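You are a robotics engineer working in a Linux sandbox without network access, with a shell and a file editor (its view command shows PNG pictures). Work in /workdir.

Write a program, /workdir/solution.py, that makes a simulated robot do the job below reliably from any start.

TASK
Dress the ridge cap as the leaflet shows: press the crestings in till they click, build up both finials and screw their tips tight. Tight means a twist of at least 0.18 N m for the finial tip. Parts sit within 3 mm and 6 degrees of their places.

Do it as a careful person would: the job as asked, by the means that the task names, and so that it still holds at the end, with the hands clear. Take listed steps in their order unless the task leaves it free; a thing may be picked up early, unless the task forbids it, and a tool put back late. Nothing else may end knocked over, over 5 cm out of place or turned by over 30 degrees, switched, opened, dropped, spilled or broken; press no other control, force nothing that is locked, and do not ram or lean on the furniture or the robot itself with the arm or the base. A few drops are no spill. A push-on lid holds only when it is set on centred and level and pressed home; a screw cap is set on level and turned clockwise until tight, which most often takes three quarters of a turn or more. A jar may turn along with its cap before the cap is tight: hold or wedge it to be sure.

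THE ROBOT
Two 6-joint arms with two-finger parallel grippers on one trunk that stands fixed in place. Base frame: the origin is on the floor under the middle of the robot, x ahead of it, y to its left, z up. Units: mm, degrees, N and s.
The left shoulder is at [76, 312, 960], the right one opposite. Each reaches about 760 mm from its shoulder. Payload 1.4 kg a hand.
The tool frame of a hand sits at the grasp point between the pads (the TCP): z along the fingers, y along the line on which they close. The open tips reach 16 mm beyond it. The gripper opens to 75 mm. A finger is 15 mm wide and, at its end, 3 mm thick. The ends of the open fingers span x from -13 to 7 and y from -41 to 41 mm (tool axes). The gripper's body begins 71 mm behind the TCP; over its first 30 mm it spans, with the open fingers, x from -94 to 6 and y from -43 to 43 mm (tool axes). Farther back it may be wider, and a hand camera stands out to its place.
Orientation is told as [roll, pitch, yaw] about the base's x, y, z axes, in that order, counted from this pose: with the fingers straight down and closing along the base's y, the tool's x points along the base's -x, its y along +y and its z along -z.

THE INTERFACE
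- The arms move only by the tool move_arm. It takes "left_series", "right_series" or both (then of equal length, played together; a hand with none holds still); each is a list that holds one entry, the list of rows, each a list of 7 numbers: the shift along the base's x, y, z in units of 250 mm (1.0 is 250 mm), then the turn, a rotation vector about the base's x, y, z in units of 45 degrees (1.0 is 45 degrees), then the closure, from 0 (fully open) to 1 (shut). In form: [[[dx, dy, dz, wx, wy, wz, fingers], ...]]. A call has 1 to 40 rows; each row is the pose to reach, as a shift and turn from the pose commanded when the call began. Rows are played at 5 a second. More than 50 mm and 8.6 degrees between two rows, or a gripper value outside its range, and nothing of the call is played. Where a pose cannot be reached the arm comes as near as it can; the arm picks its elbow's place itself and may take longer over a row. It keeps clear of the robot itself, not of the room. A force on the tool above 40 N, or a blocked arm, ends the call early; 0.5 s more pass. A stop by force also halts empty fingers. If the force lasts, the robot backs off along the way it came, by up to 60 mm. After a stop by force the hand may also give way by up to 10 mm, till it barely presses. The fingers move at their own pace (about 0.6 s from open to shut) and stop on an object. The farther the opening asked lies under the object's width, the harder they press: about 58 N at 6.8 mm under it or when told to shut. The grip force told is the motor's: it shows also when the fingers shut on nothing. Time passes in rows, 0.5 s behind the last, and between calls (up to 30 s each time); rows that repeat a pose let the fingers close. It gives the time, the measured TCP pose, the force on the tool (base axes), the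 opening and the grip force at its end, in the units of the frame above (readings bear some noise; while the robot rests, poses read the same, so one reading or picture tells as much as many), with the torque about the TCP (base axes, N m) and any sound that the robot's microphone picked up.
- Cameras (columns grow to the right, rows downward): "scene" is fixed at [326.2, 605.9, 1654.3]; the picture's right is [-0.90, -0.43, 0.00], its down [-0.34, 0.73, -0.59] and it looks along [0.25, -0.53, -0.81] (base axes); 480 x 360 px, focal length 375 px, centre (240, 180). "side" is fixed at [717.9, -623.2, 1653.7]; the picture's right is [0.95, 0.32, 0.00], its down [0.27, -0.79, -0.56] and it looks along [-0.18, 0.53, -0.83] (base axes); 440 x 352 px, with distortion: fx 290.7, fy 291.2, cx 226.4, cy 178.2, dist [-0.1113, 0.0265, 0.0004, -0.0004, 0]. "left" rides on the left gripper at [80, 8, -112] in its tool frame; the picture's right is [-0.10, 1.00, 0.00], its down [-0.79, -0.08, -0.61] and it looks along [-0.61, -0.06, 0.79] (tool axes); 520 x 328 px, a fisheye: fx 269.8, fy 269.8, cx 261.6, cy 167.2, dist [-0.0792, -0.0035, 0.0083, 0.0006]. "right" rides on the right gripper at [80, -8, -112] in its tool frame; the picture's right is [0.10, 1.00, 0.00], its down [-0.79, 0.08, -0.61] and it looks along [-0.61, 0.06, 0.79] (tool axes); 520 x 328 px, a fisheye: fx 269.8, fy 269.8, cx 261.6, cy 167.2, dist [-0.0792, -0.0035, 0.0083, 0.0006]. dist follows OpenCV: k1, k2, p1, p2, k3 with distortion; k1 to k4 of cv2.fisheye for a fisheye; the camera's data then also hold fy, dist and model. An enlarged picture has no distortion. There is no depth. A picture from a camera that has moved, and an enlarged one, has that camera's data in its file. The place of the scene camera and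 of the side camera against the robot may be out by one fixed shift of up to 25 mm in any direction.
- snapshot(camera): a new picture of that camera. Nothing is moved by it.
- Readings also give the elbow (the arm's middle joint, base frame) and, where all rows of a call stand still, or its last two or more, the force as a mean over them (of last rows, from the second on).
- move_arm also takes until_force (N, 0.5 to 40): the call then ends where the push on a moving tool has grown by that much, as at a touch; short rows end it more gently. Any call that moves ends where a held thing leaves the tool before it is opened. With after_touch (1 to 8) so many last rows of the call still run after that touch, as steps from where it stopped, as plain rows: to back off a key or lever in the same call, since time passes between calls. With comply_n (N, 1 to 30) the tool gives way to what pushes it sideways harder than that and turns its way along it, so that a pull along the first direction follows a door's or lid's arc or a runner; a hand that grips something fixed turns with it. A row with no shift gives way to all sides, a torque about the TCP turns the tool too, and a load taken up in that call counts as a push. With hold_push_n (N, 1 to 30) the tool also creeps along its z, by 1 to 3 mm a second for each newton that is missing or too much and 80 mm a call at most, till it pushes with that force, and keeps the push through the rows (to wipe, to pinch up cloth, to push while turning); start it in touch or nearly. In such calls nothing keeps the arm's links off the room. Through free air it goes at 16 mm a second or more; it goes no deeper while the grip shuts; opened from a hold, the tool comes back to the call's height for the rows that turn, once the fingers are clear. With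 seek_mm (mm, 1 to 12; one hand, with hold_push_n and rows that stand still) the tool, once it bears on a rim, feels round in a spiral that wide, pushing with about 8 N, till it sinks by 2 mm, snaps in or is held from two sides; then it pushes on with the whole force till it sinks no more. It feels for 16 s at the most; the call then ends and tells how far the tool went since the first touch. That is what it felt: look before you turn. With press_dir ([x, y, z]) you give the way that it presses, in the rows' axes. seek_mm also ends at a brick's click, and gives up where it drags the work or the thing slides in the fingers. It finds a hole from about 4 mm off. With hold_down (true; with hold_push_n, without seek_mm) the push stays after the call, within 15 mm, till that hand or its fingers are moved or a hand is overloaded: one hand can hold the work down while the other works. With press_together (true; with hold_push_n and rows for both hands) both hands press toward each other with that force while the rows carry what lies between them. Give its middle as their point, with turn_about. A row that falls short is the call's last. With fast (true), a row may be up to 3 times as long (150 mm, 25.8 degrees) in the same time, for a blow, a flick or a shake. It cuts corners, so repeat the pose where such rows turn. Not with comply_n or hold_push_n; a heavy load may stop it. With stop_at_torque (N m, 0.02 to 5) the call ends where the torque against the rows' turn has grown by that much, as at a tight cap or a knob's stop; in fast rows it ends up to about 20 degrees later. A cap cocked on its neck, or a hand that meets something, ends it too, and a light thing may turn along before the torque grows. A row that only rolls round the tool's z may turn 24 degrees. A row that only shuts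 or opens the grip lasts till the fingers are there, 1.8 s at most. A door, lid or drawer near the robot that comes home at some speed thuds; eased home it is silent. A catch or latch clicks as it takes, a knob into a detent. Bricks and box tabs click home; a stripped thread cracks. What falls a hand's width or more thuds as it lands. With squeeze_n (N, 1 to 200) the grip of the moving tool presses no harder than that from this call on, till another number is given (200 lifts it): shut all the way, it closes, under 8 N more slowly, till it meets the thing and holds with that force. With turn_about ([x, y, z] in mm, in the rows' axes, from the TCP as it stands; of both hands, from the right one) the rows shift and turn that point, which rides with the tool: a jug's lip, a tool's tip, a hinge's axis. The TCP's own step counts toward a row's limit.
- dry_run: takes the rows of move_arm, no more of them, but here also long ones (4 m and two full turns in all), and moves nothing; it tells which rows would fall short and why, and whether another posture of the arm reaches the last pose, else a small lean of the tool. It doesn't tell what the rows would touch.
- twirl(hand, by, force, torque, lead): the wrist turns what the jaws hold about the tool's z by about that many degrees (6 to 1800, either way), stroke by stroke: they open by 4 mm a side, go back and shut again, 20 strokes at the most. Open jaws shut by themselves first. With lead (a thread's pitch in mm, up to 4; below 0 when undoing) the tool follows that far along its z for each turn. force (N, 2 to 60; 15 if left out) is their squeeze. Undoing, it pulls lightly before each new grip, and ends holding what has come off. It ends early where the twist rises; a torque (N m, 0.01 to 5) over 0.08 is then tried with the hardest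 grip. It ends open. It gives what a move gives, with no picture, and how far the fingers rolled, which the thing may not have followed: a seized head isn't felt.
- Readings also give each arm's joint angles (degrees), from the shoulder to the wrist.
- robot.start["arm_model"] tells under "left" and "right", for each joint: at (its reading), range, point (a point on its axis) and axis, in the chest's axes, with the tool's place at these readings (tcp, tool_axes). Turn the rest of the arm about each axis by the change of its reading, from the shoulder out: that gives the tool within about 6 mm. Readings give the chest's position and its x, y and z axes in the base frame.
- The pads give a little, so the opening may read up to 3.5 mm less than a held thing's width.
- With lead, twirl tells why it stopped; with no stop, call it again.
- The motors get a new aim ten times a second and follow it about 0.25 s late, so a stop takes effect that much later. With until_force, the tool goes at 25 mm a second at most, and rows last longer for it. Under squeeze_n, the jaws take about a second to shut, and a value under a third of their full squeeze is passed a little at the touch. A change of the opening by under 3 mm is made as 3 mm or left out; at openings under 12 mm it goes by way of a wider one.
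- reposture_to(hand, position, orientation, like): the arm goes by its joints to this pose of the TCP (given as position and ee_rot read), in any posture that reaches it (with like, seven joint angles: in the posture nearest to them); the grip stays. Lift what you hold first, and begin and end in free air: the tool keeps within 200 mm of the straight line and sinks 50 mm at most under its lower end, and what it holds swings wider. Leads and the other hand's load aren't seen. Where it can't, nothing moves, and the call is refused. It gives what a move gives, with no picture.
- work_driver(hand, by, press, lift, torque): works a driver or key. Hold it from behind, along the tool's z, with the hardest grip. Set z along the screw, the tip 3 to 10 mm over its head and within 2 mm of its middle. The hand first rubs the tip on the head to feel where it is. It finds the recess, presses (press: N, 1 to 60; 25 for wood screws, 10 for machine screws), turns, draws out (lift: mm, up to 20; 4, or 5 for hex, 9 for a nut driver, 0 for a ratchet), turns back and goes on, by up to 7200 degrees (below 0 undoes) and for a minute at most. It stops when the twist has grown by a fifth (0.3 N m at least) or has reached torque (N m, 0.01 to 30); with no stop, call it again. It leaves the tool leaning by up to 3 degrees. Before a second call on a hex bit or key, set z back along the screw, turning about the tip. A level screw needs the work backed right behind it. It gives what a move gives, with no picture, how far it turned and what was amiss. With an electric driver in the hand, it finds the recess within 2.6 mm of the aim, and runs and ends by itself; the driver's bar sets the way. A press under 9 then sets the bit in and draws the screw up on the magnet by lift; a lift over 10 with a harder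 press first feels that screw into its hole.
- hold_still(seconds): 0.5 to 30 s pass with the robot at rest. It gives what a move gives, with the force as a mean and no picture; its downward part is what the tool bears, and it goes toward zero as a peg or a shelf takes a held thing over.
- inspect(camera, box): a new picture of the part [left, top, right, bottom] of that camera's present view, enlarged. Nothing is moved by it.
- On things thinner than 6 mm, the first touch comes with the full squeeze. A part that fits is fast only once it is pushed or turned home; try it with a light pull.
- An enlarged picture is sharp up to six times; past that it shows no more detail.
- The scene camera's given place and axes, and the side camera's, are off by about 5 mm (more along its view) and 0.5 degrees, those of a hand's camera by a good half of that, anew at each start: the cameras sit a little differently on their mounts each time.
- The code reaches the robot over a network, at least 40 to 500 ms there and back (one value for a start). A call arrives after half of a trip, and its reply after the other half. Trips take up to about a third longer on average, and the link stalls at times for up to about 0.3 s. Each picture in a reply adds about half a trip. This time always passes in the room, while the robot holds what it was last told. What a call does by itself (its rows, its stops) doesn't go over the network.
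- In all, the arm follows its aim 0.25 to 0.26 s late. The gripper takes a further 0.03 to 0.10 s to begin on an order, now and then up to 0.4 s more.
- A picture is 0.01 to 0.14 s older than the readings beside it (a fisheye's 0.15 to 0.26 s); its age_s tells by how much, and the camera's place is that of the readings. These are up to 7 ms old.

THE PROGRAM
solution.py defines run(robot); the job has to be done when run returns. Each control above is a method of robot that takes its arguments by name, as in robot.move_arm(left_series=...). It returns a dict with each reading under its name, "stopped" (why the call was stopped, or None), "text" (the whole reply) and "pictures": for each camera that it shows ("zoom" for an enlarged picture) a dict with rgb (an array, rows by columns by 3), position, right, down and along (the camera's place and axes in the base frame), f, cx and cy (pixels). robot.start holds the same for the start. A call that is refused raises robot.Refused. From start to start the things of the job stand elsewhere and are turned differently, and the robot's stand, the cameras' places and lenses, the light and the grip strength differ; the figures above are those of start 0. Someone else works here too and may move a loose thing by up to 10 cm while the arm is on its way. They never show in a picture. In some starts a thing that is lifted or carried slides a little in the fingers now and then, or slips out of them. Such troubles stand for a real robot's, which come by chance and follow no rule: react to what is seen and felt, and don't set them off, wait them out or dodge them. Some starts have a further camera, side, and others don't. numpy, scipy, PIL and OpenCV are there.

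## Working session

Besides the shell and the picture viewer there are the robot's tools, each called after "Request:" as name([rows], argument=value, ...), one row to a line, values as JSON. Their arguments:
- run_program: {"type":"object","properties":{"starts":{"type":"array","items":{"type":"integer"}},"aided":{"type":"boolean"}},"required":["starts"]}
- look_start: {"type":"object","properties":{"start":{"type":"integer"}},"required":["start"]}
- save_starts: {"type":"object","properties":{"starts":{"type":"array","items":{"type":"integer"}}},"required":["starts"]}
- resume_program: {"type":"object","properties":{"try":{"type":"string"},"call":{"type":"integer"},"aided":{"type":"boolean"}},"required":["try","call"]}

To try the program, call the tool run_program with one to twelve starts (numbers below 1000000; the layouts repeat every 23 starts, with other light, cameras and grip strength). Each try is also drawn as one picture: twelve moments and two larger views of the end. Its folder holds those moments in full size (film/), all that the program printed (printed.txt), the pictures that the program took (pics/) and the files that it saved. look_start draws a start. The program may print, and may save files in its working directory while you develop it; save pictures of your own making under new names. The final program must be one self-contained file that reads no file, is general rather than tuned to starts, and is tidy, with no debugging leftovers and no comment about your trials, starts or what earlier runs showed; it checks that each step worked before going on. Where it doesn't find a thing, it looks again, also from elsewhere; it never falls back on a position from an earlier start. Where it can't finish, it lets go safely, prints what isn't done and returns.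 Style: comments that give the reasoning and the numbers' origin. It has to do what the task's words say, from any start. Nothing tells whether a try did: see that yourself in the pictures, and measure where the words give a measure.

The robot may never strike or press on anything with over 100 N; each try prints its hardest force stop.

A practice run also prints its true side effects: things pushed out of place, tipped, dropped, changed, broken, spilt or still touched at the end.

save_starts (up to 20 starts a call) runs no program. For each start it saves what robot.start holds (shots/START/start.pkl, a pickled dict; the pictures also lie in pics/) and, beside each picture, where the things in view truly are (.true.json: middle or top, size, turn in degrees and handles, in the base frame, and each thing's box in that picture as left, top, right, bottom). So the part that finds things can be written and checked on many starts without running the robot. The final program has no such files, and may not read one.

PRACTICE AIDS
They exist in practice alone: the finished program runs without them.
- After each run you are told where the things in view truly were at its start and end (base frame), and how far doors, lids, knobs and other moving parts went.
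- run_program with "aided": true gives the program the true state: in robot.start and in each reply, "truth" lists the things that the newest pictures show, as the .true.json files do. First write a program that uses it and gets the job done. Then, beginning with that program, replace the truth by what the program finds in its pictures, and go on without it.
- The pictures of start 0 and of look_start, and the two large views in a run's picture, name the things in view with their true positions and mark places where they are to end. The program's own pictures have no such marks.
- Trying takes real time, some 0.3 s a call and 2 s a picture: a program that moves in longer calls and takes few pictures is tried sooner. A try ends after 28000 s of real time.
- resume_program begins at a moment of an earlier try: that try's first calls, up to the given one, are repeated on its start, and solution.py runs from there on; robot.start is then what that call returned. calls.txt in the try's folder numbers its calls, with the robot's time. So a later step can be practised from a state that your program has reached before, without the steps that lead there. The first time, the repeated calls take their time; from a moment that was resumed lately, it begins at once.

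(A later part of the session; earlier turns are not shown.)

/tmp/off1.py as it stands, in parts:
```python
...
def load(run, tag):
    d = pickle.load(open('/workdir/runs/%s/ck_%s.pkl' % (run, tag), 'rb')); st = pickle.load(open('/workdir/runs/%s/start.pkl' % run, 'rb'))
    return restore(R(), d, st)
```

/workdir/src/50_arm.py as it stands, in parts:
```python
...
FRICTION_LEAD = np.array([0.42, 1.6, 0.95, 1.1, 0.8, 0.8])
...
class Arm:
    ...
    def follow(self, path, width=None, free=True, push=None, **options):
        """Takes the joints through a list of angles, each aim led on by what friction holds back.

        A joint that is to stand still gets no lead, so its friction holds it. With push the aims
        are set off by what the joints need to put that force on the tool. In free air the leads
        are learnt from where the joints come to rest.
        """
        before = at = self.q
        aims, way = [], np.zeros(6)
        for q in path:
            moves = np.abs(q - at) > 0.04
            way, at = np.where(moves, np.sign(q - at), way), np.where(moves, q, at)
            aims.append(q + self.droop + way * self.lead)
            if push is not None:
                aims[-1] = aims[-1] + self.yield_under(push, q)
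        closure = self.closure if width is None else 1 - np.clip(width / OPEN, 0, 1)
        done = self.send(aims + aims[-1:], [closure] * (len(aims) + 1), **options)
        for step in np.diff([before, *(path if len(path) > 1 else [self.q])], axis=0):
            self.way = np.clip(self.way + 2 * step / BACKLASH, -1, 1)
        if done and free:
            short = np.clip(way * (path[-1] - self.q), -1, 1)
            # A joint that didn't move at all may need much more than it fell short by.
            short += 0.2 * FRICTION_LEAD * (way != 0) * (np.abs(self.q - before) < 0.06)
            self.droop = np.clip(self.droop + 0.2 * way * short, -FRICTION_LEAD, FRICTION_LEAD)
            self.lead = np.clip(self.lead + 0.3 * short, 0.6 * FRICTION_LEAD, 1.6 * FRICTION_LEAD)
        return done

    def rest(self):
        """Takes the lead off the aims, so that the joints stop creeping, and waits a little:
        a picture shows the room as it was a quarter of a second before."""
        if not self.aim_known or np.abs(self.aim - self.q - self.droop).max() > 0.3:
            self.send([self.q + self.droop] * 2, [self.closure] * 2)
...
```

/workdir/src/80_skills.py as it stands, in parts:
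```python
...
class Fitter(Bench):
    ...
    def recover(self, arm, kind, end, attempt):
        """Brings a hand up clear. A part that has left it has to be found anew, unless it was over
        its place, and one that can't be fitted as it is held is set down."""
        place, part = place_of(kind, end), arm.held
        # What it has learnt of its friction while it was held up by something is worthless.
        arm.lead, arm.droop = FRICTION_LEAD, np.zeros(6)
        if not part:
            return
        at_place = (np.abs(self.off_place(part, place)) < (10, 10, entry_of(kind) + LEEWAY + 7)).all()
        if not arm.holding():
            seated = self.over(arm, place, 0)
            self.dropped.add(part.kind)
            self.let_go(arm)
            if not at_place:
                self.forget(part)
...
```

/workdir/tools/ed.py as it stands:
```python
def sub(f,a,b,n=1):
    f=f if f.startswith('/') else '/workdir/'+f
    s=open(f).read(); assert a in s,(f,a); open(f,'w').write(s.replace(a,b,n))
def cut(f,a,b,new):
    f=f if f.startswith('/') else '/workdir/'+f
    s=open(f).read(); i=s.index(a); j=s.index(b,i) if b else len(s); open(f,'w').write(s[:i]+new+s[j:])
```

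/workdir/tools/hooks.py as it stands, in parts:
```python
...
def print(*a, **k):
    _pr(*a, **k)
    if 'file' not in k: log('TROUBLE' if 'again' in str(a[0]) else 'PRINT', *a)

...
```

```bash
cd /workdir && cat src/65_room* src/75_plans*
```

```text
# ---------------------------------------------------------------- room to move

def planes_around(points):
    return np.unique(ConvexHull(points).equations.round(4), axis=0)


def gap_to(planes, points):
    """How near the points come to a convex solid; below zero they reach into it."""
    return (points @ planes[:, :3].T + planes[:, 3]).max(1).min(initial=1000)


CLOUDS = {kind: shape.cloud() for kind, shape in SHAPES.items()}
CLOUDS["cleats"] = CLEATS.cloud(6)
# A cresting's share of its rack.
CLOUDS["rack"] = Shape([block((-40, 40, -18, 18, -RACK_TOP), (-40, 40, -18, 18, -1))]).cloud()

# The gripper's body as the robot's description gives it, the wider part behind it, and the stalk
# of the camera. The camera itself is taken for a ball; on the table it stops 16 to 19 mm up.
BODY = [np.array(list(product(*spans))) for spans in (
    ((-94, 6), (-43, 43), (-101, -71)), ((-94, 6), (-62, 62), (-240, -101)), ((0, 70), (-16, 16), (-122, -102)))]
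BODY_PLANES = [planes_around(corners) for corners in BODY]
CAMERA_RADIUS = 19.0
LEEWAY = 28.0        # mm under a carried part: on a long move with a load the hand sags by up to 18
FINGER_PLANES = [planes_around(FINGERS[1].corners[4 * a:4 * b]) for a, b in ((0, 3), (2, 4), (3, 7))]


def bounds_of(shape):
    """The planes of an upright twelve-sided prism round a shape."""
    normals = np.array([turn((0, 0, a))[0] for a in range(0, 360, 30)] + [UP, -UP])
    return np.c_[normals, -(shape.corners @ normals.T).max(0)]


BOUNDS = {kind: bounds_of(shape) for kind, shape in SHAPES.items()}


def gaps(arm, T, width, cloud):
    """How near the fingers, and the rest of the hand, come to a cloud of points.

    The table counts for the rest of the hand only, since the fingertips are set to it on purpose.
    """
    camera = arm.told_mount[:3, 3]
    points = apply(inverse(T), cloud[np.square(cloud - T[:3, 3]).sum(1) < 260 ** 2])
    folded = points[np.square(points).sum(1) < 130 ** 2]
    folded[:, 1] = np.abs(folded[:, 1]) - width / 2
    to_camera = min(np.linalg.norm(points - camera, axis=1).min(initial=1000), apply(T, camera)[2] - TABLE)
    return (min(gap_to(planes, folded) for planes in FINGER_PLANES),
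            min(to_camera - CAMERA_RADIUS, *(gap_to(planes, points) for planes in BODY_PLANES)))


def drawn_in(arm, T):
    """The pose, moved toward the shoulder as far as it takes to keep the elbow bent."""
    inward = unit((arm.points[0] - T[:3, 3]) * (1, 1, 0))
    for shift in range(0, 200, 10):
        q, miss = arm.joints_for(pose(shift * inward) @ T)
        if miss < 1 and q[2] > 35:
            return pose(shift * inward) @ T
    return T


def route(arm, goal, cloud):
    """Poses to the goal: up, across at the least height that is clear, and down."""
    start, margin = arm.tool(), LEEWAY - 3 if arm.held else 18
    for height in np.arange(min(start[2, 3], goal[2, 3]), 1080, 15):
        A, B = (T if T[2, 3] >= height else drawn_in(arm, raised(T, height - T[2, 3])) for T in (start, goal))
        n = 2 + int(max(np.linalg.norm(B[:3, 3] - A[:3, 3]), 3 * np.linalg.norm(turn_of(B @ inverse(A)))) / 15)
        if all(clear_by(arm, between(A, B, share), cloud) > margin for share in np.linspace(0, 1, n)[1:-1]):
            break
    return [A, B, goal]


def clear_by(arm, T, cloud):
    """The least gap round the hand and what it holds."""
    lowest = apply(T, FINGERS[1].corners)[:, 2].min()
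    least = min(gaps(arm, T, arm.width if arm.held else OPEN, cloud))
    if arm.held:
        load = T @ arm.held.at()
        lowest = min(lowest, apply(load, arm.held.shape.corners)[:, 2].min())
        least = min(least, gap_to(BOUNDS[arm.held.kind], apply(inverse(load), cloud)))
    return min(least, lowest - TABLE)

# ---------------------------------------------------------------- choosing how to hold a part

# How high on the part the pads' middle is set, how wide the part is there, and by how much the
# fingers open beyond that. The fingertips' corners lie about 9 mm below the pads' middle, and so
# just clear the table, the hood's slope, the lily's curls and the clover's lower leaves.
Grip = namedtuple("Grip", "height width spare")
GRIPS = dict(lily=Grip(59.5, 21.8, 12), clover=Grip(55, 22, 10), ring=Grip(26, 37, 12),
             hood=Grip(52, 33.6, 16), washer=Grip(8.5, 34.2, 16), pedestal=Grip(37, 27.4, 16),
             globe=Grip(23, 48.2, 14), collar=Grip(10.5, 34.2, 16), tip=Grip(12.5, 28.2, 16),
             knob=Grip(71.7, 9.4, 20),      # a tip by its top, where knob and taper both bear
             foot=Grip(10, 48.2, 16),       # a fallen pedestal where it is widest
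             sole=Grip(5, 48, 12))          # and a fallen cresting
LETTING_GO = 5.0     # mm by which the fingers open to let a part go
AWKWARD = 3.5        # a plan that costs more than this is worth making room for
RAKING = 45.0        # mm by which a hood that is too far to grip is drawn nearer

Plan = namedtuple("Plan", "cost arm part take put")


def place_of(kind, end):
    """Where the leaflet puts a part on the ridge, toward one end (1 or -1)."""
    if kind in CRESTINGS:
        return standing(end * (CRESTINGS.index(kind) + 0.5) * SLOT_PITCH, 0, RIDGE_TOP)
    below = FINIAL[:FINIAL.index(kind)]
    return standing(end * ROD_X, 0, PLATE_TOP + sum(HEIGHT[other] for other in below), 90 - 90 * end)


def entry_of(kind):
    """How high a part is over its place when its lower end comes to the slot or the rod."""
    return TENON if kind in CRESTINGS else ROD_TOP - place_of(kind, 1)[2, 3]


def holding(kind, lean, bearing):
    """The tool's pose in the frame of the part that it holds."""
    R = hand_axes(lean, bearing)
    return pose(GRIPS[kind].height * UP - R @ PAD, R)


def shortfall(value, least, ample):
    """0 for an ample value, rising to 1 at the least that will do, and endless below that."""
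    return np.inf if value < least else (max(ample - value, 0) / (ample - least)) ** 2


def strain(arm, T):
    """How awkward a pose is. The elbow is straight at a reading of 14 degrees. Under 50 the arm
    trembles as it moves, and under 29 it can't be set to a millimetre at all."""
    if arm.beyond_reach(T):
        return np.inf
    q, miss = arm.joints_for(T, arm.zero)
    if miss > 0.5:
        return np.inf
    return (shortfall(arm.room_in_joints(np.r_[q[:2], 90, q[3:]]), 3, 15) + 2 * shortfall(q[2], 29, 62)
            + 0.05 * ((q[4] - 90) / 30) ** 2)


def stance_cost(arm, tool, width, rise, cloud):
    """How awkward and cramped it is for the hand to stand there, that far open, and to rise."""
    cost = strain(arm, tool) + strain(arm, raised(tool, rise))
    if cost < np.inf:
        fingers, body = gaps(arm, tool, width, cloud)
        cost += shortfall(fingers, 0, 8) + 2 * shortfall(body, 3, 18)
    return cost


def plain_turn(A, B):
    """Whether two poses are within 130 degrees. Beyond that the wrist might go the wrong way round."""
    return np.trace(A[:3, :3] @ B[:3, :3].T) > -0.3


def outward(arm, T):
    """The bearing, in the frame of an upright part at T, that leads away from the shoulder."""
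    return heading(T[:3, 3] - arm.points[0]) - heading(T[:3, 0])


def stances(arm, kind, T, lean, width, rise, cloud):
    """The cost of each bearing, in the part's frame, from which the hand can hold the part at T
    and rise with it."""
    costs = {bearing: stance_cost(arm, T @ holding(kind, lean, bearing), width, rise, cloud)
             for bearing in ((-90, 90) if kind in CRESTINGS else range(0, 360, 10))
             if abs(wrap(bearing - outward(arm, T))) < 80}
    return {bearing: cost for bearing, cost in costs.items() if cost < np.inf}


def longest_stroke(arm, T, cloud):
    """The hand's poses, 8 degrees apart and in the frame of a tip at T, along the longest
    clockwise arc that it can make with ease."""
    def easy(hand):
        return stance_cost(arm, T @ hand, GRIPS["tip"].width + GRIPS["tip"].spare, 0, cloud) < 1.3

    def sweep(lean, angles):
        return list(takewhile(easy, (holding("tip", lean, outward(arm, T) + a) for a in angles)))

    return max((sweep(lean, range(4, 70, 8))[::-1] + sweep(lean, range(-4, -70, -8))
                for lean in (55, 60, 65, 70)), key=len)


def flat_holds(grip, T):
    """The tool's poses in the frame of a cresting that lies on its face at T. The jaws close across
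    its width, with the fingertips' corners just over the table."""
    hands = (pose(5.5 * T[2, :3] - 2 * UP) @ holding(grip, *way) for way in product(range(-180, 180, 5), (-90, 90)))
    return [hand for hand in hands if (T @ hand)[2, 2] < -0.5]


def squeeze_cost(arm, grip, tool, cloud):
    """The stance_cost at a fallen cresting. It mostly lies close by a rack or a cleat, on which
    the tapered back of a finger may slide by 3 mm."""
    if apply(tool, np.vstack(BODY))[:, 2].min() < TABLE + 15:
        return np.inf
    return stance_cost(arm, tool, GRIPS[grip].width + GRIPS[grip].spare - 6, 15, cloud)


def raisings(arm, part, T, goal, cloud):
    """Ways to bring a cresting from lying at T to its goal. The hand leans toward its top, so as
    to lean by less than 78 degrees at the goal, where the camera would meet the table."""
    width = GRIPS[part.kind].width + LETTING_GO
    for hand in flat_holds(part.kind, T):
        cost = squeeze_cost(arm, part.kind, T @ hand, cloud) if hand[2, 2] < -0.2 else np.inf
        for put in (hand, standing(0, 0, 0, 180) @ hand) if cost < np.inf else ():
            yield Plan(cost + stance_cost(arm, goal @ put, width, TENON + 6, cloud), arm, part, hand, put)


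def layings(arm, part, goal, spots, cloud):
    """Ways to lay a fallen cresting on a spot from which it can be raised to its goal, or at
    least be taken anew: the cost, the grip, the plan for taking it and the hand's pose at the spot.

    The wrist leans best to the side, so the top is turned about square to the arm.
    """
    takes = [(grip, Plan(squeeze_cost(arm, grip, part.at() @ hand, cloud), arm, part, hand, hand))
             for grip in ("sole", part.kind) for hand in flat_holds(grip, part.at())]
    takes = sorted((take for take in takes if take[1].cost < np.inf), key=lambda take: take[1].cost)[:8]
    for spot, yaw in product(spots, (-25, -5, 15, 165, 185, 205)) if takes else ():
        R = turn((0, 0, heading(spot - arm.points[0]) + yaw)) @ turn((LYING[part.kind], 0, 0))
        # Half way up, its middle plane lies about 5 mm over the table.
        T = pose((*spot[:2], TABLE + 6), R) @ pose(-part.shape.middle)
        if plain_turn(part.at(), T):
            raising = cheapest(raisings(arm, part, T, goal, cloud))
            more = ((raising.cost if raising else 10) + np.linalg.norm((T - part.at())[:3, 3]) / 400
                    + shortfall(gap_to(BOUNDS[part.kind], apply(inverse(T), cloud)), 3, 20))
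            for grip, plan in takes:
                yield plan.cost + squeeze_cost(arm, grip, T @ plan.put, cloud) + more, grip, plan, T @ plan.put


def plans(arm, part, goal, cloud):
    """Ways to take a part and bring it to its goal with the same lean of the hand.

    Only the hood has a front, so only it must be held from the same side at both ends. From more
    than 125 degrees round, its cone would hide the flat end that shows how it is turned.
    """
    kind, grip = part.kind, GRIPS[part.kind]
    for lean in np.arange(30, 70, 2.5):
        takes = stances(arm, kind, upright(part.at()), lean, grip.width + grip.spare, 15, cloud)
        puts = takes and stances(arm, kind, goal, lean, grip.width + LETTING_GO, entry_of(kind) + 6, cloud)
        for a, b in product(takes, puts):
            if a == b or kind != "hood":
                blind = 3 * shortfall(180 - abs(wrap(a)), 55, 75) if kind == "hood" else 0
                yield Plan(takes[a] + puts[b] + blind + 0.01 * lean, arm, part,
                           holding(kind, lean, a), holding(kind, lean, b))


def cheapest(options):
    """Of options that begin with their cost, the best one that will do at all."""
    return min((option for option in options if option[0] < np.inf), key=lambda option: option[0], default=None)


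def holds(arm, part, grip, lean, cloud):
    """Plans for just lifting a finial's part by one of the GRIPS."""
    T, width = upright(part.at()), GRIPS[grip].width + GRIPS[grip].spare
    for swing in range(-45, 46, 5):
        hand = holding(grip, lean, outward(arm, T) + swing)
        yield Plan(stance_cost(arm, T @ hand, width, 15, cloud), arm, part, hand, hand)


def easiest_hold(arm, part, cloud):
    return cheapest(plan for lean in np.arange(35, 70, 2.5) for plan in holds(arm, part, part.kind, lean, cloud))


def turnings(arm, part, grip, axis, spots, cloud):
    """Ways to take a part at one lean of the hand and set it on a spot at another, which brings its
    axis nearer to the vertical: the cost, the plan for taking it and the hand's pose at the spot.

    Leaning back by more than 35 degrees, the gripper's body would meet the table.
    """
    def easy(tools):
        width = GRIPS[grip].width + GRIPS[grip].spare
        costs = ((stance_cost(arm, tool, width, 15, cloud), tool) for tool in tools)
        return [(cost, tool) for cost, tool in costs if cost < AWKWARD]

    def left_to_do(axis, put):
        if part.kind == "globe":      # it keeps any tilt, and its two ends are alike
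            return np.degrees(np.arccos(0.999 * abs(axis[2]))) / 7
        if (tilt := np.degrees(np.arccos(0.999 * axis[2]))) < STEADY[part.kind]:
            return tilt / 7
        # It will fall over again; with its top toward the shoulder it can then be stood up.
        return 15 + axis @ (put[:3, 3] - arm.points[0]) / 100

    T, leans = upright(part.at()), range(-35, 61, 5)
    place = pose(apply(T, GRIPS[grip].height * UP) - GRIPS[grip].height * UP)
    puts = easy(spot @ holding(grip, *way) for (_, spot), *way in product(spots, leans, range(-90, 91, 45)))
    for cost, take in easy(place @ holding(grip, *way) for way in product(leans, range(0, 360, 10))):
        plan = Plan(cost, arm, part, *2 * [inverse(T) @ take])
        if part.kind != "globe":      # jaws that close on a slant to its axis tend to squeeze it out
            cost += 3 * abs(np.sin(2 * np.radians(heading(take[:3, 1]) - heading(axis))))
        for more, put in puts:
            if plain_turn(take, put):
                yield cost + more + left_to_do(put[:3, :3] @ take[:3, :3].T @ axis, put), plan, put


def hooks(arm, hood, hand, cloud):
    """Plans for raking a hood nearer with a tip that the hand holds by its knob, from the tip's -x.

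    Tilted outward, the tip reaches some 35 mm beyond the pads, and the 45 degree shoulder of its
    foot stands about upright. The waist over that shoulder is laid 5 mm behind the neck's far edge.
    """
    T = upright(hood.at())
    for tilt, swing in product((40, 45, 50, 55), range(-20, 21, 5)):
        frame = standing(0, 0, HEIGHT["hood"], outward(arm, T) + swing)
        start = (frame @ pose((GRIPS["hood"].width / 2 + 5, 0, 0), turn((0, -tilt, 0)))
                 @ pose((8.6, 0, -19.9)) @ hand)
        back = pose(-RAKING * frame[:3, 0])
        cost = sum(stance_cost(arm, T @ tool, 0, 25, cloud) for tool in (start, back @ start))
        room = gap_to(BOUNDS["hood"], apply(inverse(T @ back), cloud))
        yield Plan(cost + shortfall(room, 0, 10) + ((tilt - 50) / 15) ** 2, arm, hood, start, back @ start)


def easiest_raking(arm, hood, tip, cloud):
    """The cost of raking a hood nearer, and the plans for taking the tip and for hooking with it."""
    options = []
    for lean in range(20, 50, 5):
        take = cheapest(holds(arm, tip, "knob", lean, cloud))
        take = take and take._replace(put=holding("knob", lean, 0))
        hook = take and cheapest(hooks(arm, hood, take.put, cloud))
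        options += [(take.cost + hook.cost, take, hook)] if hook else []
    return cheapest(options)


def free_spots(arm, kind, goal, visited, cloud):
    """Costs and poses, facing away from the shoulder, of places where a part can wait for its goal.

    It should keep away from where the camera will hang, 137 mm behind the fingers, when the hand
    comes to the visited places from the shoulder's side or 25 degrees off it.
    """
    shoulder = arm.points[0] * (1, 1, 0)
    visited = np.array(visited) * (1, 1, 0)
    cameras = np.vstack([visited - 137 * unit(visited - shoulder) @ turn((0, 0, a)) for a in (-25, 0, 25)])
    size = np.linalg.norm(SHAPES[kind].corners[:, :2], axis=1).max()
    for radius, bearing in product(range(420, 700, 30), range(-50, 51, 5)):
        place = shoulder + turn((0, 0, bearing)) @ (radius, 0, 0)
        room = np.linalg.norm(cloud[:, :2] - place[:2], axis=1).min() - size
        if room >= 15 and on_work_area(place, size + 20):
            cost = (shortfall(room, 10, 40) + np.linalg.norm(place[:2] - goal[:2, 3]) / 400
                    + np.exp(-np.square(cameras - place).sum(1) / (size + 30) ** 2).sum())
            yield cost, standing(*place[:2], TABLE, bearing)


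def settings(arm, part, spots, goal, cloud):
    """Costs and poses at which the part in the hand can be stood on the spots. A hood should face
    the shoulder there as it will at its goal."""
    hand, grip = inverse(part.at()), GRIPS[part.kind]
    for (cost, spot), swing in product(spots, range(-40, 41, 20)):
        T = spot @ standing(0, 0, 0, swing + 90 - heading(hand[:3, 1]))
        askew = wrap(outward(arm, T) - outward(arm, goal)) / 60 if part.kind == "hood" else 0
        yield cost + askew ** 2 + stance_cost(arm, T @ hand, grip.width + grip.spare, 15, cloud), T
```

```bash
cd /workdir && python3 - <<'E'
import pickle, numpy as np
np.set_printoptions(precision=1, suppress=True, linewidth=200)
m=pickle.load(open('runs/071_start234/moves.pkl','rb'))
for r in m:
    if 1040<=r['n']<=1090:
        print(r['n'],r['arm'],r['by'],r['done'],r['free'],np.array(r['q']),np.array(r['aims'][-1])-np.array(r['q']), np.array(r['tool'])[:3,3], 'minelbow', np.array(r['aims'])[:,2].min().round(1))
E
W=150 ./E 071_start234 "TROUBLE|Error|EXTRA|PLAN|GAVEUP" 60
```

```text
1040 left follow True True [14.5 49.1 53.9 24.2 84.9 -4.6] [-0.   5.1  0.5  4.7  1.9 -0.3] [676.1 120.3 958.7] minelbow 54.4
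1041 left rest True None [14.5 48.9 54.  24.1 84.9 -4.6] [ 0.   1.8  0.5  1.3  0.7 -0.2] [676.4 119.9 960.7] minelbow 54.4
1044 left follow True True [14.6 49.1 53.9 24.2 85.3 -4.6] [-0.   5.2  0.4  4.8  1.9 -0.3] [676.1 120.3 959. ] minelbow 54.4
1045 left follow True True [14.6 49.3 53.4 24.6 85.1 -4.7] [ 0.1  4.9  1.   4.3  0.9 -1.3] [676.4 119.9 959.2] minelbow 54.4
1046 left follow True True [14.7 49.3 53.5 24.5 85.4 -4.7] [ 0.   5.1  0.5  4.9  1.9 -0.3] [676.7 120.4 959.3] minelbow 53.9
1047 left follow True True [14.5 49.4 53.4 24.6 85.1 -4.7] [-0.2  5.1  0.6  4.7 -0.9 -0.3] [677.  121.4 959.1] minelbow 54.0
1048 left rest True None [14.6 49.1 53.6 24.4 85.3 -4.7] [-0.1  1.9  0.3  1.4  0.4 -0.3] [676.7 119.6 961.4] minelbow 53.9
1051 left follow True True [14.5 49.4 53.3 24.6 85.1 -4.7] [-0.4  5.3  0.2  5.  -1.2 -0.3] [676.5 120.7 958.9] minelbow 53.5
1052 left follow True True [14.6 49.4 53.4 24.6 85.3 -4.8] [-0.1  5.1  0.5  4.7  1.8 -1.2] [676.3 119.7 958.9] minelbow 53.9
1053 left follow True True [14.4 49.5 53.2 24.7 84.9 -4.8] [-0.4  5.   0.7  4.5 -1.  -0.3] [676.8 121.1 958.9] minelbow 53.9
1054 left follow True True [14.4 49.6 52.8 25.  85.2 -4.8] [-0.   5.   0.8  4.5  1.6 -0.3] [677.  120.6 959. ] minelbow 53.7
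1055 left follow True False [14.1 49.4 54.2 22.2 84.1 -4.7] [-0.2  6.2  2.4  1.9 -0.4 -0.3] [681.2 120.  959.4] minelbow 55.1
1056 left follow True False [14.4 49.5 54.2 22.2 84.2 -4.9] [ 0.2  6.6  2.7  6.2  1.9 -1.1] [680.2 117.3 958.7] minelbow 56.9
1057 left follow False False [14.4 49.3 53.9 22.2 84.2 -4.8] [ 0.   7.2  3.3  7.1  2.  -0.3] [681.7 118.9 963.2] minelbow 57.2
1059 left follow True True [14.4 51.6 49.  26.6 84.5 -4.8] [-0.   3.8  0.9  4.8  1.6 -0.3] [683.1 119.3 960.6] minelbow 49.9
1060 left rest True None [14.4 51.5 48.9 26.6 84.3 -4.9] [ 0.   1.6  0.9  1.1  0.6 -0.2] [683.2 118.5 962.4] minelbow 49.7
1063 left follow True True [14.5 51.4 49.3 26.5 84.8 -4.8] [-0.   1.8  2.8  5.7  1.7 -0.3] [682.5 118.8 961.4] minelbow 52.1
1064 left follow True True [14.5 51.1 50.1 25.8 84.9 -4.8] [ 0.   1.9  3.1  5.7  1.8 -0.3] [682.4 119.6 961.2] minelbow 53.1
1065 left follow True True [14.5 51.7 48.9 26.8 84.8 -5. ] [ 0.   4.   2.1  5.4  0.5 -1.2] [682.7 119.  960.1] minelbow 51.0
1066 left follow True True [14.5 51.6 49.  26.7 84.9 -4.9] [-0.   1.7  3.6  5.4  1.7 -0.3] [682.7 118.8 961.2] minelbow 52.6
1067 left rest True None [14.5 51.5 49.  26.5 84.8 -4.9] [ 0.   1.6  1.   1.4  0.6 -0.3] [683.3 118.2 962.2] minelbow 49.9
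1070 left follow True True [14.6 50.9 50.4 25.5 85.3 -4.9] [-0.1  2.3  2.3  6.5  1.7 -0.3] [682.2 118.5 961.5] minelbow 52.7
1071 left follow True True [14.4 51.2 50.  25.7 84.8 -4.9] [-0.4  4.4  1.3  6.  -1.  -0.2] [682.9 119.7 960.2] minelbow 51.4
1072 left follow True True [14.5 51.3 49.8 25.9 85.2 -4.9] [-0.1  4.6  1.1  6.3  1.6 -0.2] [682.9 118.9 960.3] minelbow 50.9
1073 left follow True True [14.5 50.4 51.6 24.4 85.1 -5.1] [-0.   2.6  1.8  6.9  0.6 -1.3] [682.  118.7 961.5] minelbow 53.4
1074 left rest True None [14.5 50.5 51.2 24.5 85.  -5. ] [ 0.   1.4  1.3  1.   0.4 -0.4] [683.  118.7 962.7] minelbow 52.4
1077 left follow True True [14.4 50.9 50.7 25.1 85.2 -4.9] [-0.4  4.5  1.4  5.9  0.2  0.7] [682.9 119.2 960.5] minelbow 52.1
1078 left follow True True [14.5 51.2 50.  25.7 85.2 -5. ] [-0.   4.4  1.5  5.8  2.  -0.2] [682.9 118.1 960.7] minelbow 51.5
1079 left follow True True [14.6 51.  50.2 25.6 85.4 -5. ] [-0.1  1.8  3.2  5.4  1.9 -0.3] [682.7 118.1 962. ] minelbow 53.3
1080 left follow True True [14.3 51.1 50.2 25.5 84.7 -5. ] [-0.4  4.8  0.9  6.5 -0.7 -0.2] [683.1 119.3 960.8] minelbow 51.1
1081 left rest True None [14.5 51.1 50.  25.5 84.8 -5. ] [-0.2  1.6  1.2  1.2  0.4 -0.3] [683.2 116.6 962.8] minelbow 51.2
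1084 left follow True True [14.6 51.2 50.  25.7 85.2 -5.1] [-0.1  4.8  0.7  6.7  1.9 -0.3] [682.8 118.  960.7] minelbow 50.7
1085 left follow True True [14.3 51.3 49.9 25.7 84.6 -5. ] [-0.4  4.7  1.   6.4 -0.6 -0.3] [683.3 119.2 960.9] minelbow 50.9
1086 left follow True True [14.3 51.2 50.  25.7 84.8 -5.1] [-0.   4.7  0.9  6.5  1.8 -0.2] [683.3 119.2 960.9] minelbow 50.9
1087 left follow True True [14.4 51.2 49.9 25.7 84.7 -5.2] [-0.   4.7  1.   6.5  0.7 -1.4] [683.1 118.4 960.9] minelbow 50.9
1088 left rest True None [14.5 51.  50.  25.5 84.8 -5.1] [-0.1  1.8  0.8  1.3  0.5 -0.4] [683.2 117.5 963. ] minelbow 50.9
== runs/071_start234
[63 178s] PLAN hood left 3.35 lean 67.5 [794. 240.38 739.38] bearing -5
[105 254s] PLAN hood left 1.15 lean 60 [749.54 300.35 740.04] bearing -2
[129 293s] EXTRA {'heard': 'thud', 'stopped in row 7 (left hand)': 'the held thing left the tool'}
[129 293s] TROUBLE Trying again: the hood isn't in the hand.
[151 337s] PLAN hood left 0.93 lean 60 [744.93 297.52 740.46] bearing -6
[206 449s] PLAN tip right 0.00 lean 25 [ 532.84 -404.69 740.46] bearing -13
[270 572s] PLAN hood right 3.12 lean 65 [ 763.88 -454.93 739.53] bearing -2
[317 645s] TROUBLE Trying again: the hood isn't in the hand.
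[343 697s] PLAN washer left 3.07 lean 47.5 [478.47 226.58 739.79] bearing -60
[379 757s] EXTRA {'heard': 'thud'}
[380 758s] TROUBLE Trying again: the washer isn't in the hand.
[394 781s] PLAN washer right 2.27 lean 47.5 [ 553.76 -500.68 739.37] bearing -20
[458 875s] TROUBLE Trying again: the washer isn't in the hand.
[499 942s] TROUBLE Trying again: a part isn't in its place.
[586 1111s] TROUBLE Trying again: no washer is to be seen.
[654 1237s] GAVEUP washer -1 no washer is to be seen [([671, 127, 806], 0), ([670, -228, 847], 3)]
[660 1251s] PLAN pedestal left 0.57 lean 55 [580.65 277.07 740. ] bearing 10
[707 1354s] PLAN globe left 0.72 lean 52.5 [644.83 358.17 740.01] bearing 30
[750 1439s] PLAN collar left 1.28 lean 47.5 [463.73 302.34 740.76] bearing -0
[755 1448s] TROUBLE Trying again: the collar isn't where it was.
[768 1474s] PLAN collar left 1.30 lean 47.5 [476.12 234.62 739.99] bearing -10
[808 1553s] PLAN tip left 1.39 lean 50 [566.55 394.55 740.49] bearing 10
[849 1619s] EXTRA {'heard': 'thud, thud'}
[850 1620s] TROUBLE Trying again: the tip isn't in the hand.
[860 1635s] TROUBLE Trying again: the tip isn't on its rod.
[887 1717s] PLAN tip left 0.20 lean 103.5 [570.98 228.96 756.15] bearing -80
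[928 1803s] PLAN tip left 0.30 lean 48.5 [519.23 381.54 755.82] bearing 10
[969 1875s] PLAN tip left 1.49 lean 50 [500.19 422.99 739.88] bearing 20
[1057 2181s] EXTRA {'stopped in row 2 (left hand)': 'the arm was blocked'}
[1118 2441s] EXTRA {'stopped in row 2 (left hand)': 'the arm was blocked'}
[1178 2691s] EXTRA {'stopped in row 2 (left hand)': 'the arm was blocked'}
[1180 2701s] EXTRA {'stopped in row 4 (left hand)': 'the arm was blocked'}
[1239 2949s] TROUBLE Trying again: the tip isn't in the hand.
[1242 2961s] EXTRA {'heard': 'thud'}
[1249 2985s] PLAN tip left 0.74 lean 48.8 [638.35 228.49 756. ] bearing 50
[1295 3078s] PLAN tip left 1.52 lean 50 [496.14 417.54 740. ] bearing 20
```

```bash
cd /workdir && PYTHONPATH=tools python3 - <<'E'
from ed import *
sub('src/50_arm.py','''            self.lead = np.clip(self.lead + 0.3 * short, 0.6 * FRICTION_LEAD, 1.6 * FRICTION_LEAD)
        return done
''','''            self.lead = np.clip(self.lead + 0.3 * short, 0.6 * FRICTION_LEAD, 1.6 * FRICTION_LEAD)
            # Friction doesn't explain a miss of 4 degrees: with the elbow nearly straight, the robot
            # may cut its aim short without saying so.
            if np.abs(path[-1] - self.q).max() > 4:
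                self.aim_known = False
        return done
''')
sub('src/80_skills.py','''        # What it has learnt of its friction while it was held up by something is worthless.
        arm.lead, arm.droop = FRICTION_LEAD, np.zeros(6)
''','''        # What it has learnt of its friction and aim while it was held up by something is worthless.
        arm.lead, arm.droop, arm.aim_known = FRICTION_LEAD, np.zeros(6), False
''')
E
cat build.sh; cat src/00_head.py; cat tools/x19.py; cat src/60_eyes.py
```

```text
#!/bin/sh
# usage: build.sh [dev files...]
cd /workdir
if [ $# -gt 0 ]; then (echo "import os; os.environ['OMP_NUM_THREADS']=os.environ['OPENBLAS_NUM_THREADS']='1'"; cat src/*.py tools/hooks.py "$@") > solution.py; else cat src/*.py > solution.py; fi
python3 -m py_compile solution.py
"""Dresses the ridge cap as its leaflet shows.

The order is the leaflet's: lilies, clovers and rings into the slots from the middle outward, then
on each rod hood, washer, pedestal, globe, collar and tip.

The motors' readings miss the true hand by more than the slots and bores allow. So the hand cameras
do the measuring: the outlines of the ridge, the parts and the fingers are fitted to the edges in
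their pictures, and each fit corrects one joint estimate of the arms' errors and the things' poses.
Every grip, entry and seat is checked by a picture, the fingers' opening, a click or the twist.
"""

from collections import namedtuple
from contextlib import suppress
from itertools import combinations, product, takewhile

import cv2
import numpy as np
from scipy.spatial import ConvexHull
from scipy.spatial.transform import Rotation
# drops over the rod
DONE = set(); _lu = Fitter.line_up
def line_up(self, arm, place, height, *a, **k):
    _lu(self, arm, place, height, *a, **k)
    key = (arm.held.kind, int(np.sign(place[0, 3])))
    if key in DROPS and key not in DONE:
        DONE.add(key); r = RND.choice([0, 2, 4] if key[0] == "hood" else [3, 7, 9]); b = RND.uniform(0, 360)
        if r: arm.go(pose(turn((0, 0, b)) @ (r, 0, 0)) @ arm.tool())
        log('DROPPED', arm.name, key, r, self.off_place(arm.held, place)); arm.grip(arm.width + 10); arm.grip(0)
        self.check_grip(arm)
Fitter.line_up = line_up
trace(Look, 'sees_through', lambda l, r, p: log('THROUGH', p.kind, r))
few_strokes(1); ATTEMPTS = 4
def where(kind): return [(d['centre'], d.get('tilt')) for d in DEV['truth'] if kind in d['name'].replace('finial', '')]
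def _run(robot):
    global RND, DROPS; RND = np.random.default_rng(int(abs(robot.start['left_position'][0]) * 10))
    DROPS = {(k, e) for k in FINIAL for e in (1, -1) if RND.uniform() < dict(hood=0.9, washer=1, pedestal=0.6, globe=0, collar=0, tip=0)[k]}
    b = Fitter(robot); b.survey(); dead = set()
    for kind in FINIAL[:3]:
        for end in (1, -1):
            if end in dead: continue
            try:
                b.fill(kind, end)
                if (kind, end) in DONE: log('RECOVERED', kind, end, where(kind))
            except b.mishaps as e:
                dead.add(end); b.withdraw(); log('GAVEUP', kind, end, e, where(kind)); save(b, 'gaveup%s%d' % (kind, end))
                for arm in b.nearest_first(b.ridge.at() @ place_of(kind, end))[:1]:
                    b.travel(arm, beside(arm, *LOOKOUTS[2]), OPEN); cv2.imwrite('lost_%s_%s.png' % (kind, arm.name), b.look(arm).wide.rgb[..., ::-1]); b.park(arm)

# ---------------------------------------------------------------- seeing

def pixel_rates(view, outline):
    """How the outline's pixels move with a small motion in the camera's frame: points x 2 x 6."""
    shifts = np.stack([view.pixels(outline.points + 0.01 * e) - outline.at for e in np.eye(3)], -1) / 0.01
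    return np.concatenate([shifts, np.radians(np.cross(outline.points[:, None], shifts))], -1)


class Look:
    """The pictures that one hand takes from one pose, and what follows from them."""

    def __init__(self, arm, things):
        self.arm, self.belief, self.things = arm, arm.belief, things
        arm.rest()
        self.wide = View(arm.robot.snapshot(camera=arm.name)["pictures"][arm.name])
        self.views = [self.wide]
        arm.note_pose(self.wide.told_pose @ inverse(arm.told_mount), arm.q)
        self.torques = arm.weight_torques(arm.q)
        # Any move takes up the joints' play anew, and a long one changes all of their wander.
        kept = np.exp(-0.15 * (arm.unseen > 0.05) - arm.unseen.max() / 25)
        self.belief.fade(arm.wander, WANDER, kept)
        self.belief.fade(arm.sway, SWAY, np.full(3, kept.min()))
        arm.unseen = np.zeros(6)
        self.quality, self.seen, self.proof = {}, {}, {}

    def camera(self, mean=None):
        mean = self.belief.mean if mean is None else mean
        tool = self.arm.true_chain(self.arm.q, mean, self.torques)[0]
        return tool @ self.arm.told_mount @ nudge(mean[self.arm.mount])

    def layout(self, mean):
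        """For each thing and finger: its shape, its pose in the camera's frame, and how that
        pose moves with the belief. Also the solids of the hand that screen them."""
        arm = self.arm
        tool, points, axes = arm.true_chain(arm.q, mean, self.torques)
        hand = inverse(arm.told_mount @ nudge(mean[arm.mount]))
        room = hand @ inverse(tool)
        on_hand = np.zeros((6, len(mean)))
        on_hand[:, arm.mount] = -np.eye(6)
        axes = axes @ room[:3, :3].T
        joints = -np.vstack([np.radians(np.cross(apply(room, points), axes)).T, axes.T])
        in_room = on_hand.copy()
        for slot, factor in ((arm.offset, 1), (arm.wander, 1), (arm.sag, self.torques), (arm.play, arm.way)):
            in_room[:, slot] = joints * factor
        in_room[:3, arm.base] = in_room[:3, arm.sway] = -room[:3, :3]

        items = {}
        for thing in self.things:
            if thing.holder in (None, arm):
                frame, rates = (hand, on_hand.copy()) if thing.holder else (room, in_room.copy())
                T = frame @ thing.at(mean)
                for mover in filter(None, (thing, thing.fitted_to)):
                    M = frame @ mover.at(mean)
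                    rates[:, mover.slot] = twist_rates(M @ pose(R=turn(-mean[mover.slot[3:]])))
                items[thing] = thing.shape, T, rates
        screens = {"palm": (PALM, hand)}
        for side in (1, -1):
            T = hand @ pose((0, side * arm.width / 2, 0))
            items[side], screens[side] = (FINGERS[side], T, on_hand), (FINGER_SCREENS[side], T)
        screens.update({key: item[:2] for key, item in items.items() if key not in screens})
        screens.update({"cleats": (CLEATS, items[thing][1]) for thing in self.things if thing.kind == "ridge"})
        return items, screens

    def outlines(self, views, targets, mean, most=300):
        items, screens = self.layout(mean)
        for view in views:
            for target in targets:
                shape, T, rates = items[target]
                if view.shows(apply(T, shape.corners), -60).any():
                    others = [solid for key, solid in screens.items() if key != target]
                    outline = contour(view, shape, T, others, most)
                    if len(outline.at) >= 8:
                        yield view, target, outline, rates

    def enlarge(self, point, half):
        """Takes an enlarged picture of what lies within half mm of a point of the room."""
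        point = apply(inverse(self.camera()), point)
        size = self.wide.size
        reach = np.clip(half * self.wide.focal[0] / np.linalg.norm(point), 44, size[1] / 2 - 1)
        middle = np.clip(self.wide.pixels(point), reach, size - reach)
        box = np.r_[middle - reach, middle + reach].astype(int).tolist()
        self.views.append(View(self.arm.robot.inspect(camera=self.arm.name, box=box)["pictures"]["zoom"]))
        return self.views[-1]

    def search(self, view, targets, draws=3000, finest=1, boldness=1.0):
        """Searches all that the belief allows for the best match of the outlines with the edges.

        It breeds from the best of many random draws, on ever finer edge maps. Returns the belief's
        mean for the best match, and its score.
        """
        mean = self.belief.mean
        found = list(self.outlines([view], targets, mean, 100))
        if not found:
            return mean, 0.0
        thin = slice(None, None, 1 + sum(len(outline.at) for _, _, outline, _ in found) // 250)
        at, normals, sign = (np.concatenate([getattr(outline, field) for _, _, outline, _ in found])[thin]
                             for field in ("at", "normals", "sign"))
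        root = np.linalg.cholesky(self.belief.cov) * boldness
        moves = np.concatenate([pixel_rates(view, outline) @ (rates @ root)
                                for _, _, outline, rates in found])[thin]
        # Only the few mixes of unknowns that move the outlines most are searched.
        U, spread, mixes = np.linalg.svd(moves.reshape(2 * len(at), -1), full_matrices=False)
        moves, mixes = (U[:, :7] * spread[:7]).T.astype(np.float32), mixes[:7]
        spread = spread[:7] / np.sqrt(len(at))
        way = np.round(np.arctan2(normals[:, 1], normals[:, 0]) / (np.pi / 8)).astype(int)
        layer = np.where(sign == 0, 16 + way % 8, (way + 8 * (sign > 0)) % 16)

        random = np.random.default_rng(0)
        crowd = random.normal(size=(draws, len(spread)))
        shrink = max(finest, 2 ** int(np.log2(max(np.linalg.norm(spread) / 6, 1))))
        while shrink >= finest:
            maps = view.edge_maps(shrink)
            for _ in range(4):
                P = ((crowd.astype(np.float32) @ moves).reshape(len(crowd), -1, 2) + at + 0.5) / shrink
                P = np.clip(P.astype(np.int32), 0, np.array(maps.shape[:0:-1]) - 1)
                score = maps[layer, P[..., 1], P[..., 0]].mean(1) - 0.004 * (crowd ** 2).sum(1)
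                best = crowd[np.argsort(-score)[:max(draws // 100, 15)]]
                scatter = 0.5 / np.hypot(spread / (1.5 * shrink), 2)
                young = np.repeat(best, 12, 0)
                crowd = np.vstack([best, young + random.normal(size=young.shape) * scatter])
            shrink //= 2
        return mean + root @ (best[0] @ mixes), score.max()

    def refine(self, views, targets, mean, reaches=(6, 4, 3, 2)):
        """Draws the outlines onto the nearest edges, sought within ever fewer pixels.

        Returns the new mean and covariance. self.quality then tells for each target which share
        of its outline lies on an edge, and self.seen how many points that was judged by.
        """
        prior = np.linalg.inv(self.belief.cov)
        for reach in reaches:
            H, pull = prior.copy(), prior @ (self.belief.mean - mean)
            hits = dict.fromkeys(targets, 0.0)
            self.seen.update(hits)
            for view, target, outline, rates in self.outlines(views, targets, mean):
                # The shapes are right to about 0.15 mm and the edges to about half a pixel.
                grain = max(0.55, 0.15 * view.focal[0] / np.linalg.norm(outline.points, axis=1).mean())
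                offset, strength = view.edge_offsets(outline.at, outline.normals, outline.sign,
                                                     round(reach * grain / 0.55))
                sigma = grain * max(1, reach / 2)
                weight = np.clip((strength - 0.5) / 3, 0, 1) / (1 + (offset / sigma) ** 2) ** 2
                # Neighbouring points share their errors, so a long outline counts for few of them.
                weight *= min(0.5, 30 / len(offset)) / sigma ** 2
                J = (pixel_rates(view, outline) * outline.normals[..., None]).sum(1)
                H += rates.T @ (J.T * weight @ J) @ rates
                pull += rates.T @ (J.T @ (weight * offset))
                worth = np.where(outline.rim, 1, 0.4)
                hits[target] += worth @ ((np.abs(offset) < 2 * grain) & (strength > 1))
                self.seen[target] += worth.sum()
            cov = np.linalg.inv(H)
            mean = mean + cov @ pull
        self.quality.update({target: hits[target] / max(self.seen[target], 1) for target in targets})
        return mean, (cov + cov.T) / 2

    def shake(self, views, ridge, rounds=90):
        """Refines from many starts round the best fit so far, and returns the best one.

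        Edges that run side by side can hold a single fit some degrees off, above all in the roll
        about the ridge's length. So every other start differs by just such a roll.
        """
        random = np.random.default_rng(0)
        best, start = -1, self.belief.mean
        for k in range(rounds):
            result = self.refine(views, [ridge], start, (8, 6, 4, 3, 2))
            if self.quality[ridge] > best:
                best, (mean, cov) = self.quality[ridge], result
            _, T, rates = self.layout(mean)[0][ridge]
            if k % 2:
                roll = T[:3, 0] @ rates[3:]
                start = mean + cov @ roll / (roll @ cov @ roll) * random.uniform(-7, 7)
            else:
                jolt = np.linalg.solve(np.linalg.cholesky(rates @ cov @ rates.T).T, random.normal(size=6))
                start = mean + cov @ rates.T @ jolt * 4 * 10 ** random.uniform()
        return mean

    def accept(self, views, targets, mean, reaches=(6, 4, 3, 2)):
        """Refines and believes. self.proof keeps each target's best quality in any picture."""
        self.belief.mean, self.belief.cov = self.refine(views, targets, mean, reaches)
        for target in targets:
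            self.proof[target] = max(self.proof.get(target, 0), self.quality[target])

    def sees_through(self, part):
        """Whether the last picture shows the rod's edges where a finial's part should hide them.

        Some 0.9 of a bare rod's outline lies on edges, and at most 0.25 of a covered one's.
        """
        view, screens = self.views[-1], self.layout(self.belief.mean)[1]
        body, ridge = screens.pop(part), screens.pop(part.fitted_to)
        rod = contour(view, *ridge, screens.values())
        behind = rod.rim & hidden(rod.points, [body])
        return behind.sum() >= 6 and np.mean(
            view.edge_offsets(rod.at[behind], rod.normals[behind], rod.sign[behind], 4)[1] > 3) > 0.6

    def mouth_scores(self, globe, bores):
        """How well the last enlarged picture agrees with a globe's bore running in each direction.

        A mouth is a spot 9 mm wide and 20 mm from the middle, less than half as bright as what is
        round it. Where it would be seen edge on, the picture tells nothing and the score is 0.
        """
        view, room = self.views[-1], inverse(self.camera())
        middle, bores = apply(room, globe.spot()[0]), bores @ room[:3, :3].T
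        facing = -bores @ unit(middle)
        mm = view.focal[0] / np.linalg.norm(middle)
        grey = cv2.GaussianBlur(view.rgb.mean(2).astype(np.float32), (0, 0), 2 * mm)
        darkness = 1 - grey / (cv2.morphologyEx(grey, cv2.MORPH_CLOSE, np.ones((int(14 * mm),) * 2)) + 1)
        at = view.pixels(middle + 20 * bores * np.sign(facing)[:, None])
        columns, rows = np.clip(at, 0, view.size - 1).astype(int).T
        return np.minimum(np.abs(facing) / 0.7, 1) ** 4 * (darkness[rows, columns] - 0.18)

    def on_level(self, pixels, height):
        """The points at that height over the table which pixels of the wide picture show."""
        camera = self.camera()
        rays = self.wide.rays(pixels) @ camera[:3, :3].T
        return camera[:3, 3] + rays * (TABLE + height - camera[2, 3]) / np.minimum(rays[..., 2:], -0.05)

    def masks(self):
        """Which pixels of the wide picture are white, which dark, and which show the work area
        with nothing known in front of it."""
        pixels = np.stack(np.meshgrid(*[np.arange(n) for n in self.wide.size]), -1)
        points = self.on_level(pixels, 0)
        free = on_work_area(points)
        points = apply(inverse(self.camera()), points)
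        free &= self.wide.shows(points)
        screened = hidden(points[::2, ::2].reshape(-1, 3), self.layout(self.belief.mean)[1].values())
        screened = screened.reshape(free[::2, ::2].shape).astype(np.uint8)
        free &= cv2.resize(cv2.dilate(screened, np.ones((5, 5))), self.wide.size) == 0
        rgb = cv2.GaussianBlur(self.wide.rgb, (0, 0), 0.7).astype(float)
        # Most of the work area is bare mat. The parts are about twice or half as bright.
        mat = np.median(rgb[free], 0) if free.any() else np.full(3, 128)
        white = rgb.min(2) > 1.42 * mat.min()
        return white, rgb.max(2) < 0.62 * mat.max(), free
```

```bash
cd /workdir && ./build.sh && cp solution.py /tmp/final_v2.py && awk 'length>120' solution.py | wc -l; wc -l solution.py; python3 -m pyflakes solution.py 2>&1 | head; grep -n -i "open(\|pickle\|truth\|import os" solution.py
```

```text
0
2256 solution.py
python3.13: No module named pyflakes
```

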